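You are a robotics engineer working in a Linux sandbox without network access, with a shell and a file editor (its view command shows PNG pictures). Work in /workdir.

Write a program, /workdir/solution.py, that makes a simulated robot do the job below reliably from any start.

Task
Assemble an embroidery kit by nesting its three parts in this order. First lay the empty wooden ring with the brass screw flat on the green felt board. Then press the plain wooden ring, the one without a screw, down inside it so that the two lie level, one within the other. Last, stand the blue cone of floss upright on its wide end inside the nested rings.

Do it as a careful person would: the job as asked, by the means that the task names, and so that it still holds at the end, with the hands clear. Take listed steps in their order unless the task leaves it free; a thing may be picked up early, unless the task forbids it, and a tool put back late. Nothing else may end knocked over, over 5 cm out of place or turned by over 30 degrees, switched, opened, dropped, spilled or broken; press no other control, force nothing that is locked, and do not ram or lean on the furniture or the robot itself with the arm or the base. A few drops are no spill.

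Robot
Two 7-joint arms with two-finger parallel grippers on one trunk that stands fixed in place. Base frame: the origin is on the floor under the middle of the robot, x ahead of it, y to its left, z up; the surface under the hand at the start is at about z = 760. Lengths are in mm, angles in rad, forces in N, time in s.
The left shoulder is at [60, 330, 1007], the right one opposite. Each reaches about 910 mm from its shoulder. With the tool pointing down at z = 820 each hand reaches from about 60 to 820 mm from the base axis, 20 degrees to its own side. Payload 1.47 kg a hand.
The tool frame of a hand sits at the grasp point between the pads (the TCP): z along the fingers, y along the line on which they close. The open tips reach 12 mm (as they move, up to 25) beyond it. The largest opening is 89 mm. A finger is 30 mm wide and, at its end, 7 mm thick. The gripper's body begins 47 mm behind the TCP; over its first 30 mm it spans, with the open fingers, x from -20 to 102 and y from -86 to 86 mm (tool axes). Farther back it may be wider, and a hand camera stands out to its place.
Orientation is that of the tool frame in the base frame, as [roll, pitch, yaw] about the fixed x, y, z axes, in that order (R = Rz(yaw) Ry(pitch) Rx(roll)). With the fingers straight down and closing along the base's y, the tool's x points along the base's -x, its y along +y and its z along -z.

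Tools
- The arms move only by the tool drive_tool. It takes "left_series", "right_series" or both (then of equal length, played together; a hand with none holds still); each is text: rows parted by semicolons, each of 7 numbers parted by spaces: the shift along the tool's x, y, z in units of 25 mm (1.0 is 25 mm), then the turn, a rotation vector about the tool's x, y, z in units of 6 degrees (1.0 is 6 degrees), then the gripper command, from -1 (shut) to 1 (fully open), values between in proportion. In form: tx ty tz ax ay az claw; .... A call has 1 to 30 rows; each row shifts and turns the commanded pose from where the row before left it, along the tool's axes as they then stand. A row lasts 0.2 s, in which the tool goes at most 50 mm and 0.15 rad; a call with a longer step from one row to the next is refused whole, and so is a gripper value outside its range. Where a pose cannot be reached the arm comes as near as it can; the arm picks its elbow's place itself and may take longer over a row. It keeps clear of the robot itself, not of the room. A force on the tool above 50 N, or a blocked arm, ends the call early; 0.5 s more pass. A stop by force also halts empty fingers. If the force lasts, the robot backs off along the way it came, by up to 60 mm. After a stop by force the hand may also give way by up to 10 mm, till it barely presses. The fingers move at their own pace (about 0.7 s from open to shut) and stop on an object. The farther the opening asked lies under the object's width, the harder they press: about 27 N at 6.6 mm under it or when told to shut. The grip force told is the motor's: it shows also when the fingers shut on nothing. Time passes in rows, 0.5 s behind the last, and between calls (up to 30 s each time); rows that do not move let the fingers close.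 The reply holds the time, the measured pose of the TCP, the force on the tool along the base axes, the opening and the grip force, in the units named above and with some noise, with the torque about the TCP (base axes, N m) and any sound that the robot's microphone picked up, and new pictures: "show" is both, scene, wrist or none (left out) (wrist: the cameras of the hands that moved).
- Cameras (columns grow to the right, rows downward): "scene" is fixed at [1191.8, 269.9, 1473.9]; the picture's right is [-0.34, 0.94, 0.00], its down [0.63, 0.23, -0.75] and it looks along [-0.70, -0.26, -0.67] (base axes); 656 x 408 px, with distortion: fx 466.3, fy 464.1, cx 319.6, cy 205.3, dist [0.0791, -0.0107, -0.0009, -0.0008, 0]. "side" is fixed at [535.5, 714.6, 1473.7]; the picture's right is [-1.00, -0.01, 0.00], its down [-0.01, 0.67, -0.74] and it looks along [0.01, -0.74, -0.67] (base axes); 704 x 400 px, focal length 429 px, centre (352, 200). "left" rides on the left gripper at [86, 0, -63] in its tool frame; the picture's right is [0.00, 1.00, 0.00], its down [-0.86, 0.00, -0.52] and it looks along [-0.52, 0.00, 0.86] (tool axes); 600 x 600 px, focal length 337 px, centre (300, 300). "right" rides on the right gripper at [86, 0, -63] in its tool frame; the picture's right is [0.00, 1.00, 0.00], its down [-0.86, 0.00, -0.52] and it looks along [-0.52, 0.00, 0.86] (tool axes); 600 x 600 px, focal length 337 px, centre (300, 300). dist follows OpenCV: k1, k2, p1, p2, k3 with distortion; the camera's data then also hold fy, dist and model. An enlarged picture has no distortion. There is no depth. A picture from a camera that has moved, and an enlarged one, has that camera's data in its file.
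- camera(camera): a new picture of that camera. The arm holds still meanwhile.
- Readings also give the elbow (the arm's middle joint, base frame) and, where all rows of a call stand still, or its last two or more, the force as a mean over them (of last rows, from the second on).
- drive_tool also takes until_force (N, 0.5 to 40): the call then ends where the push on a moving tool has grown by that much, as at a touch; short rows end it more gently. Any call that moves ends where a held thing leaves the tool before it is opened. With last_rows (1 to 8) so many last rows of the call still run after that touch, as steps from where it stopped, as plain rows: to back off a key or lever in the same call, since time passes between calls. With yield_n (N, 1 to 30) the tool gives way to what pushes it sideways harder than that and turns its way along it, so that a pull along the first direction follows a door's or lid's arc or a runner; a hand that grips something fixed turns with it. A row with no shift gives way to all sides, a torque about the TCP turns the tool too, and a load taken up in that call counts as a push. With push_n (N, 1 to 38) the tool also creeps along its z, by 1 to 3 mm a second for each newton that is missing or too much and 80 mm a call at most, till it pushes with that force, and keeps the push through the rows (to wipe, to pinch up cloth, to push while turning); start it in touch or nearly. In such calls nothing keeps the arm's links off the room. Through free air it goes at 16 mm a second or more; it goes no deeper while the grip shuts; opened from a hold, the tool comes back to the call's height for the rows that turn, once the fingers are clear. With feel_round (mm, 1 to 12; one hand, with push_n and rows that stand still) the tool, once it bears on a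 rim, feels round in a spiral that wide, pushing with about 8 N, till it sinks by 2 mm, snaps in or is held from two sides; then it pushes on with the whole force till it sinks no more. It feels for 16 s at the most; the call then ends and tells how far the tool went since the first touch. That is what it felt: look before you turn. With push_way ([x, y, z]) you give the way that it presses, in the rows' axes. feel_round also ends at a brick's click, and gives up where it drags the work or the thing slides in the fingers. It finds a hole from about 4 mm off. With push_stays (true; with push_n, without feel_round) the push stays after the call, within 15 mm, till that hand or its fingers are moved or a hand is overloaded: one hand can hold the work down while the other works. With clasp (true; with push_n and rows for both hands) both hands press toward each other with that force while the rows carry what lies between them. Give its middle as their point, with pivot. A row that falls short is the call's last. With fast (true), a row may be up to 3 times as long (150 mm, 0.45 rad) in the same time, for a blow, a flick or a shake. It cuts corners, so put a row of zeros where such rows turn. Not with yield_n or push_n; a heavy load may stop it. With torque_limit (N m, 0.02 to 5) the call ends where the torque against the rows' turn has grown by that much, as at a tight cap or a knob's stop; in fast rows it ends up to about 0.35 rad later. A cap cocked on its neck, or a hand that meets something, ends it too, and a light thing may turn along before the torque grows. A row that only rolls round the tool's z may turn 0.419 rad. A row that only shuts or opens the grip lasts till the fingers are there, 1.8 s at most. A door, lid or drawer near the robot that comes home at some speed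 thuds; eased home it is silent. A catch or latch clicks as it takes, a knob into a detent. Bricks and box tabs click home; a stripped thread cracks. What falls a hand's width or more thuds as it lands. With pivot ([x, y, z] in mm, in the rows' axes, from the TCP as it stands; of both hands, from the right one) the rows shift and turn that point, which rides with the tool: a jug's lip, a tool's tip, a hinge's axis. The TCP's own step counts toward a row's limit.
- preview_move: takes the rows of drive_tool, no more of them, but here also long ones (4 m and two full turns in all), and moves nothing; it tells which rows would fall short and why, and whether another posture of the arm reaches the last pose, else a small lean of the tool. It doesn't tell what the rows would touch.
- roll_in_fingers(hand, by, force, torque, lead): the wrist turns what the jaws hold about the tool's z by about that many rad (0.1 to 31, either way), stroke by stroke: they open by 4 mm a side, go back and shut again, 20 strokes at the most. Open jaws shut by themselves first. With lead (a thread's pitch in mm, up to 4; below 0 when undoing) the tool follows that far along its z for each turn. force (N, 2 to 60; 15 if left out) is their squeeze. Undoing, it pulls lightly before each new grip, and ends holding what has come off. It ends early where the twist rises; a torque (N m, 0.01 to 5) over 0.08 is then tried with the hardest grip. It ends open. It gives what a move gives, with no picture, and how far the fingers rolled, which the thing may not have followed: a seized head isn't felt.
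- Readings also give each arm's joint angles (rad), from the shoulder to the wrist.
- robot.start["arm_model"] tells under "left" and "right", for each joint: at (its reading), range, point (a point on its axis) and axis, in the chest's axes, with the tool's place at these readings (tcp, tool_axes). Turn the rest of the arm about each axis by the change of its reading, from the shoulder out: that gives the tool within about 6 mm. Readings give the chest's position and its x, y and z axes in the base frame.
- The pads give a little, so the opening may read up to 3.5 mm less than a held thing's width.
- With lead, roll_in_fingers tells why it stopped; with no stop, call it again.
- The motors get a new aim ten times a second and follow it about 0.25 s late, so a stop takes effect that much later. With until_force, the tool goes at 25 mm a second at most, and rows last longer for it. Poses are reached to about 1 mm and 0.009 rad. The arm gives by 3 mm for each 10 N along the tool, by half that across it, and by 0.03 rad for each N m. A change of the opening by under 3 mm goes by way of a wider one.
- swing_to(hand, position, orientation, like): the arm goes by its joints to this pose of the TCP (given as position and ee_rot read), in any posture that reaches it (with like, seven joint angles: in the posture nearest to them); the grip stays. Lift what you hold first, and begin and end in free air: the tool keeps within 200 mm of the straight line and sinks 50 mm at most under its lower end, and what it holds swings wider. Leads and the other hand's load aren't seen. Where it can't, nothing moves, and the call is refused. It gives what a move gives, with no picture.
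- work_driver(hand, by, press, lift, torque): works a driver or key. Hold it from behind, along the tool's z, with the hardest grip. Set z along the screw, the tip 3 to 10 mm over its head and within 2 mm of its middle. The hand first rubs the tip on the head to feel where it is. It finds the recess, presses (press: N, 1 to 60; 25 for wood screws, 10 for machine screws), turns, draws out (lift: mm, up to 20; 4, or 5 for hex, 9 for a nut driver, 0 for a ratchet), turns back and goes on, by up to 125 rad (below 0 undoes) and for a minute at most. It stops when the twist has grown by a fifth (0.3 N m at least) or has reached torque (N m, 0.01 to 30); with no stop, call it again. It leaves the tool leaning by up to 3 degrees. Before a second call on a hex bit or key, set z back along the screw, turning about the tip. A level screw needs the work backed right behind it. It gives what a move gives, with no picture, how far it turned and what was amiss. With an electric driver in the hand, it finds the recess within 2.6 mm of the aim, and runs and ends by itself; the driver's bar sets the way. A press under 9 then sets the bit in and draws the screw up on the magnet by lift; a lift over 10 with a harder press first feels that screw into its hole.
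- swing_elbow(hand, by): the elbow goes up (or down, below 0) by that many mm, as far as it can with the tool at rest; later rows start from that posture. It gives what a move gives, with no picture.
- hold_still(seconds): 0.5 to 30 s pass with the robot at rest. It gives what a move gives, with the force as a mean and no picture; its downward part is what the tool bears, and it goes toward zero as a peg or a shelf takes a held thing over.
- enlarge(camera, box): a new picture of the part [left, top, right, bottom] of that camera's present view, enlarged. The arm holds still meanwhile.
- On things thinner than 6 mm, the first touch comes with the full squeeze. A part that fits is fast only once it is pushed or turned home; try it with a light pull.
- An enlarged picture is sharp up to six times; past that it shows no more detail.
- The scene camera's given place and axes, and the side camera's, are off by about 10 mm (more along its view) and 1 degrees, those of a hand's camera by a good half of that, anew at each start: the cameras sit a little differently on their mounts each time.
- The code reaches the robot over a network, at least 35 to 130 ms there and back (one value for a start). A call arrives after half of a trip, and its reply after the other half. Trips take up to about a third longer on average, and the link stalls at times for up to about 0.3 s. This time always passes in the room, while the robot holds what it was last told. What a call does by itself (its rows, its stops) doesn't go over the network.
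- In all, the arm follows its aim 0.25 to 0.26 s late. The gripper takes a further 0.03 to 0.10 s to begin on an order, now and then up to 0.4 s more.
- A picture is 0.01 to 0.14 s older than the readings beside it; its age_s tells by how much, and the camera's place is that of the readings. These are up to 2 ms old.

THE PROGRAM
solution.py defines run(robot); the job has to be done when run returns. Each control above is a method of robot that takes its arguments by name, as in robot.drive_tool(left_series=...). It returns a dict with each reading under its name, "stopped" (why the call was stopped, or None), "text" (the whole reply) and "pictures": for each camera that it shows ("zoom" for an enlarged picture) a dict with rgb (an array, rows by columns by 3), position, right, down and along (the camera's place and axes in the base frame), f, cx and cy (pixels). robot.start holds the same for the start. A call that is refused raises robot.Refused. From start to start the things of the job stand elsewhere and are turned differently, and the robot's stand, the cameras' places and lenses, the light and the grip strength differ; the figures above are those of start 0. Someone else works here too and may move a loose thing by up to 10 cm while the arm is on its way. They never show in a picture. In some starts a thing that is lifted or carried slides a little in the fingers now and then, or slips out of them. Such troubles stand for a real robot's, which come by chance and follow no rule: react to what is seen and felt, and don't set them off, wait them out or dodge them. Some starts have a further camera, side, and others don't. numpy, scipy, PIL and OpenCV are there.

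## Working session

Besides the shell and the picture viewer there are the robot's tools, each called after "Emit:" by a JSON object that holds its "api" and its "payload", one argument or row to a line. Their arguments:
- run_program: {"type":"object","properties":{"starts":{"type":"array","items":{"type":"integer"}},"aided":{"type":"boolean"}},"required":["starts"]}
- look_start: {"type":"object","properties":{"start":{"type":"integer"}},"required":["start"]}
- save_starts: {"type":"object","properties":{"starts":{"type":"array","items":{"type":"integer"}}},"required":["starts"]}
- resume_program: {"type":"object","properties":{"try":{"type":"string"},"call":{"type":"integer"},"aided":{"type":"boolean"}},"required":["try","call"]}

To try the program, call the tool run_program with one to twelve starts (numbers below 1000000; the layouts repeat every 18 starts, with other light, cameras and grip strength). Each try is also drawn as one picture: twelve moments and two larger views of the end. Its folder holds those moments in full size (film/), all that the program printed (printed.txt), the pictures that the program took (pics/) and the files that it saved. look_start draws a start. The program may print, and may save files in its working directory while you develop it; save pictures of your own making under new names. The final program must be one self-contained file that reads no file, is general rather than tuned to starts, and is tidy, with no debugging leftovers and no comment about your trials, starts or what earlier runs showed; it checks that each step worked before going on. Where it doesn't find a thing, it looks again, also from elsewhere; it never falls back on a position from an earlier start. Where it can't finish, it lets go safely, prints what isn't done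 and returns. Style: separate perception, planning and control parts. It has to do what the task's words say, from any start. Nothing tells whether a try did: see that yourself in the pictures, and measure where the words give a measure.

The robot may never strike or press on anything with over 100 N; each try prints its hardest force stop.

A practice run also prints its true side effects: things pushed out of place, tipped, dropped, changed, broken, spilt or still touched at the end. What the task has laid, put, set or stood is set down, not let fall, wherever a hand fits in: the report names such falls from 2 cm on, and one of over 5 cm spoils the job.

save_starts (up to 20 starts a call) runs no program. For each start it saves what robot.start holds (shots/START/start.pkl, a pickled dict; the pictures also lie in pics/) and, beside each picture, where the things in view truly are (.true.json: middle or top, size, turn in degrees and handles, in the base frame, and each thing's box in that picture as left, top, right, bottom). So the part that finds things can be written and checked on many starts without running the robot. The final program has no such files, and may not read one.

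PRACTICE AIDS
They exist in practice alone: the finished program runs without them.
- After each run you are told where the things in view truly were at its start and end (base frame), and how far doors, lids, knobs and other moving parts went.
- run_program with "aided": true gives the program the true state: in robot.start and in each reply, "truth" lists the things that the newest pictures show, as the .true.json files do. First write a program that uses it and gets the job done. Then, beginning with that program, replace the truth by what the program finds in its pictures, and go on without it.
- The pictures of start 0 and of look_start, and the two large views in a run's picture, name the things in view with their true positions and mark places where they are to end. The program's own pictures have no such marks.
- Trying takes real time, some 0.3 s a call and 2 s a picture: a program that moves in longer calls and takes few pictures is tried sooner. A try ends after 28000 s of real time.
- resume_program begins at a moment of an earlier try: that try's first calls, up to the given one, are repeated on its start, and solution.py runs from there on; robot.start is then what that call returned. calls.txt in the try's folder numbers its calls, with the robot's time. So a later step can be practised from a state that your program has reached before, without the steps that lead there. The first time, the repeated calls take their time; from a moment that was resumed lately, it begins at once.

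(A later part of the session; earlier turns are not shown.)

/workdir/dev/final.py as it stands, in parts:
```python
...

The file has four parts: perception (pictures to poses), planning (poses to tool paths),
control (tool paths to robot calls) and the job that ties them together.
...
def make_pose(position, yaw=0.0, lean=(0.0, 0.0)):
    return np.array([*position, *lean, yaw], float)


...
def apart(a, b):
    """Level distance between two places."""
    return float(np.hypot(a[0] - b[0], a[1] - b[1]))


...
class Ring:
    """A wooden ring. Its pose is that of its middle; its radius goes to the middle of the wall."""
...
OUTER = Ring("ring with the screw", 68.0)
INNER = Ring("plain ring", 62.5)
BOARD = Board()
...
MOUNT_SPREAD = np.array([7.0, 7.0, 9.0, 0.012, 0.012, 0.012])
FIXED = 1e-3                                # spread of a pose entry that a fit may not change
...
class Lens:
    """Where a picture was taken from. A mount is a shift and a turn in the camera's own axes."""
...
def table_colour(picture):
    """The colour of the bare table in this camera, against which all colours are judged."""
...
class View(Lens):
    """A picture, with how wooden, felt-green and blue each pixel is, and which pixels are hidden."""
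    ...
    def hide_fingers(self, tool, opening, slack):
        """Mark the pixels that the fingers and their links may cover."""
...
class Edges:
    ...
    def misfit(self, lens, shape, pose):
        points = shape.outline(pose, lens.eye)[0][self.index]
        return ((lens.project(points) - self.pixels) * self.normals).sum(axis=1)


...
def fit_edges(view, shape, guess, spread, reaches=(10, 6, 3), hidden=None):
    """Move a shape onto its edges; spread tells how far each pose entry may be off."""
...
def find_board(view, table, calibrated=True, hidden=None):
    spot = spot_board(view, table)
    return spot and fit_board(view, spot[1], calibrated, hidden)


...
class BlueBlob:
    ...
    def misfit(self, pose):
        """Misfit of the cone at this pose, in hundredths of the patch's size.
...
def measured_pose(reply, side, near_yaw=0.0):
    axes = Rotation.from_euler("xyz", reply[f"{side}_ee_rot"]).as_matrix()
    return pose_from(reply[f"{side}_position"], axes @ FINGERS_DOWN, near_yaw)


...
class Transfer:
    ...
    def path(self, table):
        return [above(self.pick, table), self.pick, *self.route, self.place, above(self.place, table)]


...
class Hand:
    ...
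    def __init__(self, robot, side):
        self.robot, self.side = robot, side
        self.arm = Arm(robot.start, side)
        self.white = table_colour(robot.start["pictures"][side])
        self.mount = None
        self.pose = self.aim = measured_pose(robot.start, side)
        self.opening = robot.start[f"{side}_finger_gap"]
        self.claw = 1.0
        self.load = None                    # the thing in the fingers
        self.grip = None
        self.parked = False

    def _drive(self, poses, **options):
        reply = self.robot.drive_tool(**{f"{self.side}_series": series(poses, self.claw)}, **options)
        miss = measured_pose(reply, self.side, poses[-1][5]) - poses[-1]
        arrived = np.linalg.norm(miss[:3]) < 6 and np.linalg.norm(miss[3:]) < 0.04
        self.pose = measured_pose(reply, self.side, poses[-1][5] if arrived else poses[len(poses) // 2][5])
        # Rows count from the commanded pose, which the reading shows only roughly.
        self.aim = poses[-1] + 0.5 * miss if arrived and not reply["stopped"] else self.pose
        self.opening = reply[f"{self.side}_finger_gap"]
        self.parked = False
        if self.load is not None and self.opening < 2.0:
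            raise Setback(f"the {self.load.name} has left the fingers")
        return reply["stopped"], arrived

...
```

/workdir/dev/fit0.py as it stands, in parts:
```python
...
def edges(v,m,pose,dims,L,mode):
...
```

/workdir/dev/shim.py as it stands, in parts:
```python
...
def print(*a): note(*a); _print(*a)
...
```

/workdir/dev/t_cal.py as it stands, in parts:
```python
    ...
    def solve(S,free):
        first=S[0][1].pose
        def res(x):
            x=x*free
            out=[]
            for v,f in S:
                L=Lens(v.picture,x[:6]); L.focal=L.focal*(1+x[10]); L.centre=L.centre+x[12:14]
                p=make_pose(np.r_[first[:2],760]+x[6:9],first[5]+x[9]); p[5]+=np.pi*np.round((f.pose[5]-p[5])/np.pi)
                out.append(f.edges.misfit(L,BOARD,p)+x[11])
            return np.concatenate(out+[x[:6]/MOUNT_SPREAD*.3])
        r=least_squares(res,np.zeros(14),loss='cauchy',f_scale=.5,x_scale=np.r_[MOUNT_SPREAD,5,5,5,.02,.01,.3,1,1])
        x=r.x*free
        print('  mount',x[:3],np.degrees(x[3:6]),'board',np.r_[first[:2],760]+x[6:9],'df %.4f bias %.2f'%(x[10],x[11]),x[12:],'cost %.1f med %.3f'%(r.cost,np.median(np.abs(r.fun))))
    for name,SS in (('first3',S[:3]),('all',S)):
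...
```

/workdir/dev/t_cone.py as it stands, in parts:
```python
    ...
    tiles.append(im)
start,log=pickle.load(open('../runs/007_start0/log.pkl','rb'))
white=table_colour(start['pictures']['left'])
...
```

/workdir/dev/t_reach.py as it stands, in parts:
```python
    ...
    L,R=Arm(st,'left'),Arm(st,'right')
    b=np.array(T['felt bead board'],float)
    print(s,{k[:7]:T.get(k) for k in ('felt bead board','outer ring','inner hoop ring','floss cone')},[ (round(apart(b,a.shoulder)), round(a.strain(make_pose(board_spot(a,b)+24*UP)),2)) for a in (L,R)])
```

```bash
cd /workdir; cat runs/008_start0/notes.txt | cut -c1-300 | awk '!/preview/ || c++<6'; echo; cat runs/008_start8/notes.txt | cut -c1-300| awk '!/preview/ || c++<6'
```

```text
[12] lower left True [532.8  28.4 792.2] tips 767.8
[16] solve_mount [-1.78  2.64 -7.49] [-0.23 -0.09  0.77] board [566.11   9.28 759.8    0.     0.     0.29] misfit 0.19 [160, 140, 152]
[19] survey ['felt (566.5 8.9 759.8 s0.005)'] screw None {'B': [566, 9, 764], 'I': [503, -310, 765], 'O': [543, 288, 760], 'C': [775, 360, 808]}
[22] survey ['felt (566.5 8.9 759.8 s0.005)', 'blue (774.6 360.1 759.8 s0.000)'] screw None {'B': [566, 9, 764], 'I': [503, -310, 765], 'O': [543, 288, 760], 'C': [775, 360, 808]}
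[25] survey ['felt (566.5 8.9 759.8 s0.005)', 'blue (774.6 360.1 759.8 s0.000)', 'ring (543.1 288.3 765.8 s0.010)'] screw 358 {'B': [566, 9, 764], 'I': [503, -310, 765], 'O': [543, 288, 760], 'C': [775, 360, 808]}
[26] plan left ring with the screw (array([478.38, 267.39, 787.51,   0.  ,   0.  ,   1.88]), 2, array([500.38,  -6.26, 795.15,   0.01,   0.01,   1.8 ]))
[31] lower left False [479.1 267.5 786.9] tips 761.7
[32] open_to left 5.6
[34] check_grip (541.4 291.0 802.7 s0.006) off [  2.24 -66.84 -20.61] axis [0.   0.01 1.  ] gap 5.6
[36] check_grip (564.7 9.9 803.8 s0.020) off [  1.99 -66.25 -20.03] axis [ 0. -0.  1.] gap 5.6
[39] lower left True [501.1  -7.1 794.8] tips 770.0
[44] survey ['felt (566.4 8.9 759.8 s0.004)', 'blue (774.6 360.1 759.8 s0.000)', 'ring (566.2 8.7 774.6 s0.007)'] screw 352 {'B': [566, 9, 764], 'I': [503, -310, 765], 'O': [566, 8, 768], 'C': [775, 360, 808]}
[54] solve_mount [-3.95 -3.75  2.46] [-0.06 -0.06  0.76] board [566.53   8.98 759.8    0.     0.     0.28] misfit 0.12 [156, 146, 133]
[57] survey ['felt (566.5 9.0 759.8 s0.000)', 'blue (774.6 360.1 759.8 s0.000)', 'ring (566.2 8.7 774.6 s0.007)', 'plain(503.4 -310.1 766.4 s0.002)'] screw 352 {'B': [566, 9, 764], 'I': [503, -310, 765], 'O': [566, 8, 768], 'C': [775, 360, 808]}
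[58] plan right plain ring (array([ 441.  , -306.83,  791.63,    0.  ,    0.  ,   -1.62]), 2, array([504.1 ,  14.78, 798.15,  -0.  ,  -0.  ,  -1.67]))
[63] lower right False [ 440.  -306.3  789.3] tips 764.1
[64] open_to right 6.1
[66] check_grip (501.9 -309.1 805.0 s0.002) off [ -0.15  61.31 -22.78] axis [ 0. -0.  1.] gap 6.1
[70] check_grip (566.5 8.5 808.2 s0.001) off [  0.01  61.41 -22.61] axis [ 0. -0.  1.] gap 6.1
[75] lower right True [504.9  13.9 803. ] tips 778.1
[76] try_insertion True outer (566.3 8.2 774.2 s0.003) held (566.0 7.8 780.3 s0.001) {'B': [566, 9, 764], 'I': [566, 8, 778], 'O': [566, 8, 768], 'C': [775, 360, 808]}
[82] survey ['felt (566.2 9.2 759.8 s0.000)', 'blue (774.6 360.1 759.8 s0.000)'] screw 352 {'B': [566, 9, 764], 'I': [566, 8, 773], 'O': [566, 8, 768], 'C': [775, 360, 808]}
[88] survey ['felt (566.2 9.1 759.8 s0.000)', 'blue (774.6 360.1 759.8 s0.000)', 'ring (563.9 4.9 769.0 s0.081)'] screw 358 {'B': [566, 9, 764], 'I': [566, 8, 773], 'O': [566, 8, 768], 'C': [775, 360, 808]}
[91] survey ['felt (566.2 9.1 759.8 s0.000)', 'blue (774.6 360.1 759.8 s0.000)', 'ring (563.9 4.9 769.0 s0.081)'] screw 358 {'B': [566, 9, 764], 'I': [566, 8, 773], 'O': [566, 8, 768], 'C': [775, 360, 808]}
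[97] survey ['felt (566.4 9.3 759.8 s0.000)', 'blue (774.6 360.1 759.8 s0.000)', 'ring (564.1 5.2 773.8 s0.148)', 'plain(567.1 10.1 784.2 s0.091)'] screw 62 {'B': [566, 9, 764], 'I': [566, 8, 773], 'O': [566, 8, 768], 'C': [775, 360, 808]}
[101] survey ['felt (566.2 9.2 759.8 s0.003)', 'blue (774.6 360.1 759.8 s0.000)', 'plain(565.6 7.7 776.6 s0.013)'] screw 62 {'B': [566, 9, 764], 'I': [566, 8, 773], 'O': [566, 8, 768], 'C': [775, 360, 808]}
[107] survey ['felt (566.4 9.3 759.8 s0.004)', 'blue (774.6 360.1 759.8 s0.000)'] screw 62 {'B': [566, 9, 764], 'I': [566, 8, 773], 'O': [566, 8, 768], 'C': [775, 360, 808]}
[111] survey ['felt (566.4 9.3 759.8 s0.004)', 'blue (774.6 360.1 759.8 s0.000)'] screw 62 {'B': [566, 9, 764], 'I': [566, 8, 773], 'O': [566, 8, 768], 'C': [775, 360, 808]}
[111] Setback: the right hand finds no place to look from
[117] survey ['felt (566.2 9.0 759.8 s0.000)', 'blue (774.6 360.1 759.8 s0.000)'] screw 62 {'B': [566, 9, 764], 'I': [566, 8, 773], 'O': [566, 8, 768], 'C': [775, 360, 808]}
[121] survey ['felt (566.2 9.0 759.8 s0.000)', 'blue (774.6 360.1 759.8 s0.000)'] screw 62 {'B': [566, 9, 764], 'I': [566, 8, 773], 'O': [566, 8, 768], 'C': [775, 360, 808]}
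[121] Setback: the right hand finds no place to look from
[127] survey ['felt (566.5 9.2 759.8 s0.001)', 'blue (774.6 360.1 759.8 s0.000)'] screw 62 {'B': [566, 9, 764], 'I': [566, 8, 773], 'O': [566, 8, 768], 'C': [775, 360, 808]}
[131] survey ['felt (566.5 9.2 759.8 s0.001)', 'blue (774.6 360.1 759.8 s0.000)'] screw 62 {'B': [566, 9, 764], 'I': [566, 8, 773], 'O': [566, 8, 768], 'C': [775, 360, 808]}
[131] Setback: the right hand finds no place to look from
[137] survey ['felt (566.4 9.1 759.8 s0.000)', 'blue (774.6 360.1 759.8 s0.000)'] screw 62 {'B': [566, 9, 764], 'I': [566, 8, 773], 'O': [566, 8, 768], 'C': [775, 360, 808]}
[141] survey ['felt (566.4 9.1 759.8 s0.000)', 'blue (774.6 360.1 759.8 s0.000)'] screw 62 {'B': [566, 9, 764], 'I': [566, 8, 773], 'O': [566, 8, 768], 'C': [775, 360, 808]}
[141] Setback: the right hand finds no place to look from
[142] Not done: lay the ring with the screw on the board; put the plain ring inside it; press the plain ring level; stand the cone inside the rings
[142] cpu 67

[12] lower right True [ 663.6 -113.7  792.5] tips 768.1
[16] solve_mount [-6.64 -2.41 -6.25] [ 0.11  0.57 -0.23] board [708.   -92.8  760.1    0.     0.     1.64] misfit 0.18 [146, 142, 151]
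[19] survey ['felt (707.9 -92.8 760.1 s0.000)'] screw None {'B': [708, -92, 764], 'I': [456, -334, 765], 'O': [472, 285, 760], 'C': [665, 233, 808]}
[29] solve_mount [ 0.05  5.5  -8.42] [ 0.01 -0.38  0.21] board [707.25 -92.09 760.1    0.     0.     1.65] misfit 0.15 [160, 146, 150]
[32] survey ['felt (707.2 -92.1 760.1 s0.000)', 'ring (469.6 282.9 766.0 s0.007)', 'blue (664.9 231.3 760.1 s0.000)'] screw 310 {'B': [708, -92, 764], 'I': [456, -334, 765], 'O': [472, 285, 760], 'C': [665, 233, 808]}
[36] survey ['felt (707.2 -92.1 760.1 s0.000)', 'ring (471.9 283.4 766.9 s0.009)', 'blue (664.9 231.3 760.1 s0.000)'] screw 306 {'B': [708, -92, 764], 'I': [456, -334, 765], 'O': [472, 285, 760], 'C': [665, 233, 808]}
[37] plan right ring with the screw (array([421.49, 237.79, 789.2 ,   0.  ,   0.  ,  -3.98]), 2, array([ 655.33, -135.97,  795.45,    0.  ,   -0.01,   -4.01]))
[42] lower right False [421.7 238.4 787. ] tips 761.8
[43] open_to right 5.9
[45] check_grip (472.0 283.1 804.5 s0.011) off [ -0.14 -67.67 -21.18] axis [-0.01  0.    1.  ] gap 5.9
[47] check_grip (708.2 -93.5 802.8 s0.006) off [ -0.52 -67.01 -20.16] axis [-0. -0.  1.] gap 5.9
[50] lower right True [ 657.1 -133.2  795. ] tips 770.2
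[55] survey ['felt (707.7 -93.0 760.1 s0.000)', 'blue (664.9 231.3 760.1 s0.000)', 'ring (708.5 -90.8 775.9 s0.015)'] screw 302 {'B': [708, -92, 764], 'I': [456, -334, 765], 'O': [709, -90, 768], 'C': [665, 233, 808]}
[58] survey ['felt (707.7 -93.0 760.1 s0.000)', 'blue (664.9 231.3 760.1 s0.000)', 'ring (708.5 -90.8 775.9 s0.015)', 'plain(456.1 -335.1 768.3 s0.005)'] screw 302 {'B': [708, -92, 764], 'I': [456, -334, 765], 'O': [709, -90, 768], 'C': [665, 233, 808]}
[59] plan right plain ring (array([ 402.16, -366.74,  793.49,    0.  ,    0.  ,   -4.18]), 2, array([ 653.81, -121.  ,  798.45,    0.  ,   -0.  ,   -4.21]))
[64] lower right False [ 402.8 -367.   790.3] tips 765.1
[65] open_to right 5.9
[67] check_grip (457.3 -335.6 806.3 s0.014) off [ -0.41 -62.31 -23.8 ] axis [-0.01  0.    1.  ] gap 5.9
[71] check_grip (707.7 -91.6 809.5 s0.012) off [ -1.24 -61.23 -22.4 ] axis [-0.   -0.01  1.  ] gap 5.9
[74] lower right True [ 655.4 -118.7  802.9] tips 778.1
[75] try_insertion True outer (709.4 -90.4 774.7 s0.002) held (709.8 -90.4 780.7 s0.005) {'B': [708, -92, 764], 'I': [709, -89, 781, 3], 'O': [709, -90, 768], 'C': [665, 233, 808]}
[81] survey ['felt (707.5 -92.6 760.1 s0.005)', 'blue (664.9 231.3 760.1 s0.000)'] screw 302 {'B': [708, -92, 764], 'I': [709, -89, 773], 'O': [708, -88, 768], 'C': [665, 233, 808]}
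[87] survey ['felt (707.5 -92.9 760.1 s0.000)', 'blue (664.9 231.3 760.1 s0.000)'] screw 302 {'B': [708, -92, 764], 'I': [709, -89, 773], 'O': [708, -88, 768], 'C': [665, 233, 808]}
[87] Setback: the right hand finds no place to look from
[93] survey ['felt (707.5 -93.0 760.1 s0.000)', 'blue (664.9 231.3 760.1 s0.000)'] screw 302 {'B': [708, -92, 764], 'I': [709, -89, 773], 'O': [708, -88, 768], 'C': [665, 233, 808]}
[94] Setback: the left hand finds no place to look from
[99] survey ['felt (707.8 -92.6 760.1 s0.000)', 'blue (664.9 231.3 760.1 s0.000)'] screw 302 {'B': [708, -92, 764], 'I': [709, -89, 773], 'O': [708, -88, 768], 'C': [665, 233, 808]}
[100] Setback: the left hand finds no place to look from
[105] survey ['felt (707.9 -92.5 760.1 s0.000)', 'blue (664.9 231.3 760.1 s0.000)'] screw 302 {'B': [708, -92, 764], 'I': [709, -89, 773], 'O': [708, -88, 768], 'C': [665, 233, 808]}
[106] Setback: the left hand finds no place to look from
[111] survey ['felt (708.0 -92.8 760.1 s0.006)', 'blue (664.9 231.3 760.1 s0.000)'] screw 302 {'B': [708, -92, 764], 'I': [709, -89, 773], 'O': [708, -88, 768], 'C': [665, 233, 808]}
[112] Setback: the left hand finds no place to look from
[112] Not done: lay the ring with the screw on the board; put the plain ring inside it; press the plain ring level; stand the cone inside the rings
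[112] cpu 55
```

```bash
cd /workdir/dev; cat > t_joint.py <<'EOF'
import sys,pickle; from final import *
import final
from scipy.sparse import lil_matrix
np.set_printoptions(precision=2,suppress=True,linewidth=200)
N={'felt bead board':BOARD,'outer ring':OUTER,'inner hoop ring':INNER}
def collect(run):
    start,log=pickle.load(open(run+'/log.pkl','rb')); obs=[]; last={}
    for k,(n,kw,r) in enumerate(log):
        if n=='drive_tool' and isinstance(r,dict):
            for side in ('left','right'):
                if side+'_position' in r: last[side]=r
        if n=='camera' and kw['camera'] in last:
            side=kw['camera']; v=View(r['pictures'][side],table_colour(start['pictures'][side]))
            v.hide_fingers(measured_pose(last[side],side),last[side][side+'_finger_gap'],10)
            T={N[t['name']]:t for t in r['truth'] if t['name'] in N}
            if last[side][side+'_finger_gap']<10: continue
            if OUTER in T and INNER in T and apart(T[OUTER]['top'],T[INNER]['centre'])<100: continue
            for sh,t in T.items():
                c=np.array(t.get('top',t.get('centre')),float)
                if sh is BOARD: f=find_board(v,760,False); z=760
                else:
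                    z=c[2]+(5 if sh is OUTER else 0)
                    if z>775: continue
                    f=fit_edges(v,sh,make_pose([c[0],c[1],z]),[8,8,10,.03,.03,FIXED],(24,16,8,4,3))
                    if f.share<.75: f=None
                if f and f.matched>70 and apart(f.pose,c)<25: obs.append((run,side,sh,(run,sh.name,c[0],c[1],z),v.picture,f))
    return obs
import os
if os.path.exists('/tmp/obs.pkl') and len(sys.argv)<2: obs=pickle.load(open('/tmp/obs.pkl','rb'))
else:
    obs=sum((collect(r) for r in sys.argv[1:]),[]); obs=[(a,b,s.name,*r) for a,b,s,*r in obs]; pickle.dump(obs,open('/tmp/obs.pkl','wb'))
S={s.name:s for s in (BOARD,OUTER,INNER)}
cams=sorted({o[:2] for o in obs}); objs=sorted({o[3] for o in obs}); print(len(obs),cams,len(objs))
names=['bx','by','btop','bbot','bpx','ro','ri','hw','hh','zo','zi','rpx','df']
def solve(free):
    m=np.array([n in free for n in names],float); G=len(names)
    def res(x):
        g=dict(zip(names,x[:G]*m)); out=[]
        BOARD.half_size=np.array([80+g['bx'],100+g['by']]); BOARD.thickness=8+g['btop']-g['bbot']; BOARD.rounding=0
        Ring.half_wall=2+g['hw']; Ring.half_height=5+g['hh']
        R={OUTER.name:Ring('',68+g['ro']),INNER.name:Ring('',62.5+g['ri']),BOARD.name:BOARD}
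        for run,side,sn,key,pic,f in obs:
            i=G+6*cams.index((run,side)); j=G+6*len(cams)+3*objs.index(key)
            L=Lens(pic,x[i:i+6]); L.focal=L.focal*(1+g['df']/100)
            z=key[4]+{BOARD.name:g['bbot'],OUTER.name:g['zo'],INNER.name:g['zi']}[sn]
            p=make_pose([key[2]+x[j],key[3]+x[j+1],z])
            if sn==BOARD.name:
                y0=yaw0[key]+x[j+2]; p[5]=y0+np.pi*np.round((f.pose[5]-y0)/np.pi)
            out.append(f.edges.misfit(L,R[sn],p)+(g['bpx'] if sn==BOARD.name else g['rpx']))
        res.parts=out
        return np.concatenate(out)
    yaw0={o[3]:o[5].pose[5] for o in obs}
    n=G+6*len(cams)+3*len(objs); x=np.zeros(n)
    sp=lil_matrix((len(res(x)),n)); r0=0
    for o,p in zip(obs,res.parts):
        i=G+6*cams.index(o[:2]); j=G+6*len(cams)+3*objs.index(o[3]); sp[r0:r0+len(p),:G]=1; sp[r0:r0+len(p),i:i+6]=1; sp[r0:r0+len(p),j:j+3]=1; r0+=len(p)
    from scipy.optimize._numdiff import approx_derivative,group_columns
    gr=group_columns(sp); sc=np.r_[np.ones(G),np.tile(MOUNT_SPREAD,len(cams)),np.tile([2,2,.02],len(objs))]
    for it in range(10):
        r=res(x); J=approx_derivative(res,x,method='2-point',abs_step=1e-5,sparsity=(sp,gr)).toarray()*sc
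        w=1/(1+(r/(.4 if it>2 else 5))**2); x=x-sc*np.linalg.solve(J.T@(J*w[:,None])+1e-3*np.eye(n),J.T@(w*r))
    r=res(x)
    print({k:round(v,2) for k,v in zip(names,(x[:G]*m).tolist()) if k in free},'cost %.0f'%np.log1p((r/.4)**2).sum(),'med %.3f'%np.median(abs(r)))
    return x
for free in (['bpx'],['bpx','rpx'],['bpx','rpx','df'],['bpx','rpx','ro','ri'],['bpx','rpx','zo','zi'],['bpx','rpx','btop','bbot'],['bx','by','ro','ri','hw','hh'],['bx','by','ro','ri','hw','hh','zo','zi','btop','bbot'],names):
    x=solve(free)
G=len(names)
for k,c in enumerate(cams): print(c,x[G+6*k:G+6*k+3],np.degrees(x[G+6*k+3:G+6*k+6]))
for k,o in enumerate(objs): print(o,x[G+6*len(cams)+3*k:][:2])
EOF
time python3 t_joint.py ../runs/007_start0 ../runs/008_start0 ../runs/008_start8
```

```text
62 [('../runs/007_start0', 'left'), ('../runs/007_start0', 'right'), ('../runs/008_start0', 'left'), ('../runs/008_start0', 'right'), ('../runs/008_start8', 'left'), ('../runs/008_start8', 'right')] 13
{'bpx': -1.06} cost 9261 med 0.287
{'bpx': -1.06, 'rpx': -0.11} cost 9114 med 0.292
{'bpx': -1.04, 'rpx': -0.11, 'df': -0.15} cost 9091 med 0.294
{'bpx': -1.14, 'ro': -0.14, 'ri': 0.1, 'rpx': -0.1} cost 8852 med 0.282
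{'bpx': -0.34, 'zo': 1.67, 'zi': 1.96, 'rpx': -0.09} cost 7995 med 0.255
{'btop': -2.2, 'bbot': 0.08, 'bpx': -0.13, 'rpx': -0.09} cost 8146 med 0.266
{'bx': -0.93, 'by': -0.96, 'ro': -0.18, 'ri': 0.08, 'hw': -0.11, 'hh': 0.06} cost 9089 med 0.296
{'bx': -0.17, 'by': -0.14, 'btop': -1.06, 'bbot': 0.96, 'ro': -0.18, 'ri': 0.09, 'hw': -0.09, 'hh': 0.06, 'zo': 1.34, 'zi': 1.16} cost 7608 med 0.243
{'bx': -0.17, 'by': -0.14, 'btop': -1.05, 'bbot': 0.89, 'bpx': 0.02, 'ro': -0.17, 'ri': 0.1, 'hw': -0.05, 'hh': 0.08, 'zo': 1.35, 'zi': 1.14, 'rpx': -0.07, 'df': -0.1} cost 7605 med 0.247
('../runs/007_start0', 'left') [-1.46  1.26 -7.07] [-0.04  0.14 -0.07]
('../runs/007_start0', 'right') [-2.94 -5.    2.79] [0.19 0.29 0.22]
('../runs/008_start0', 'left') [-1.26  1.51 -7.14] [-0.1   0.19 -0.08]
('../runs/008_start0', 'right') [-2.45 -4.64  2.61] [0.1  0.32 0.36]
('../runs/008_start8', 'left') [ 1.9   5.09 -7.46] [-0.09  0.07 -0.21]
('../runs/008_start8', 'right') [-6.3  -3.21 -5.03] [0.16 0.65 0.17]
('../runs/007_start0', 'felt board', np.float64(566.0), np.float64(9.0), 760) [0.38 0.08]
('../runs/007_start0', 'plain ring', np.float64(503.0), np.float64(-310.0), np.float64(765.0)) [0.14 0.16]
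('../runs/007_start0', 'ring with the screw', np.float64(543.0), np.float64(288.0), np.float64(765.0)) [0.5  0.15]
('../runs/007_start0', 'ring with the screw', np.float64(566.0), np.float64(9.0), np.float64(773.0)) [ 0.71 -0.24]
('../runs/007_start0', 'ring with the screw', np.float64(566.0), np.float64(219.0), np.float64(765.0)) [0.41 0.38]
('../runs/008_start0', 'felt board', np.float64(566.0), np.float64(9.0), 760) [0.39 0.05]
('../runs/008_start0', 'plain ring', np.float64(503.0), np.float64(-310.0), np.float64(765.0)) [ 0.37 -0.26]
('../runs/008_start0', 'ring with the screw', np.float64(543.0), np.float64(288.0), np.float64(765.0)) [ 0.38 -0.01]
('../runs/008_start0', 'ring with the screw', np.float64(566.0), np.float64(8.0), np.float64(773.0)) [0.63 0.12]
('../runs/008_start8', 'felt board', np.float64(708.0), np.float64(-92.0), 760) [ 0.04 -0.62]
('../runs/008_start8', 'plain ring', np.float64(456.0), np.float64(-334.0), np.float64(765.0)) [ 0.28 -0.78]
('../runs/008_start8', 'ring with the screw', np.float64(472.0), np.float64(285.0), np.float64(765.0)) [ 0.15 -1.  ]
('../runs/008_start8', 'ring with the screw', np.float64(709.0), np.float64(-90.0), np.float64(773.0)) [-0.22 -0.69]
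real	1m52.513s
user	2m1.628s
sys	0m1.632s
```

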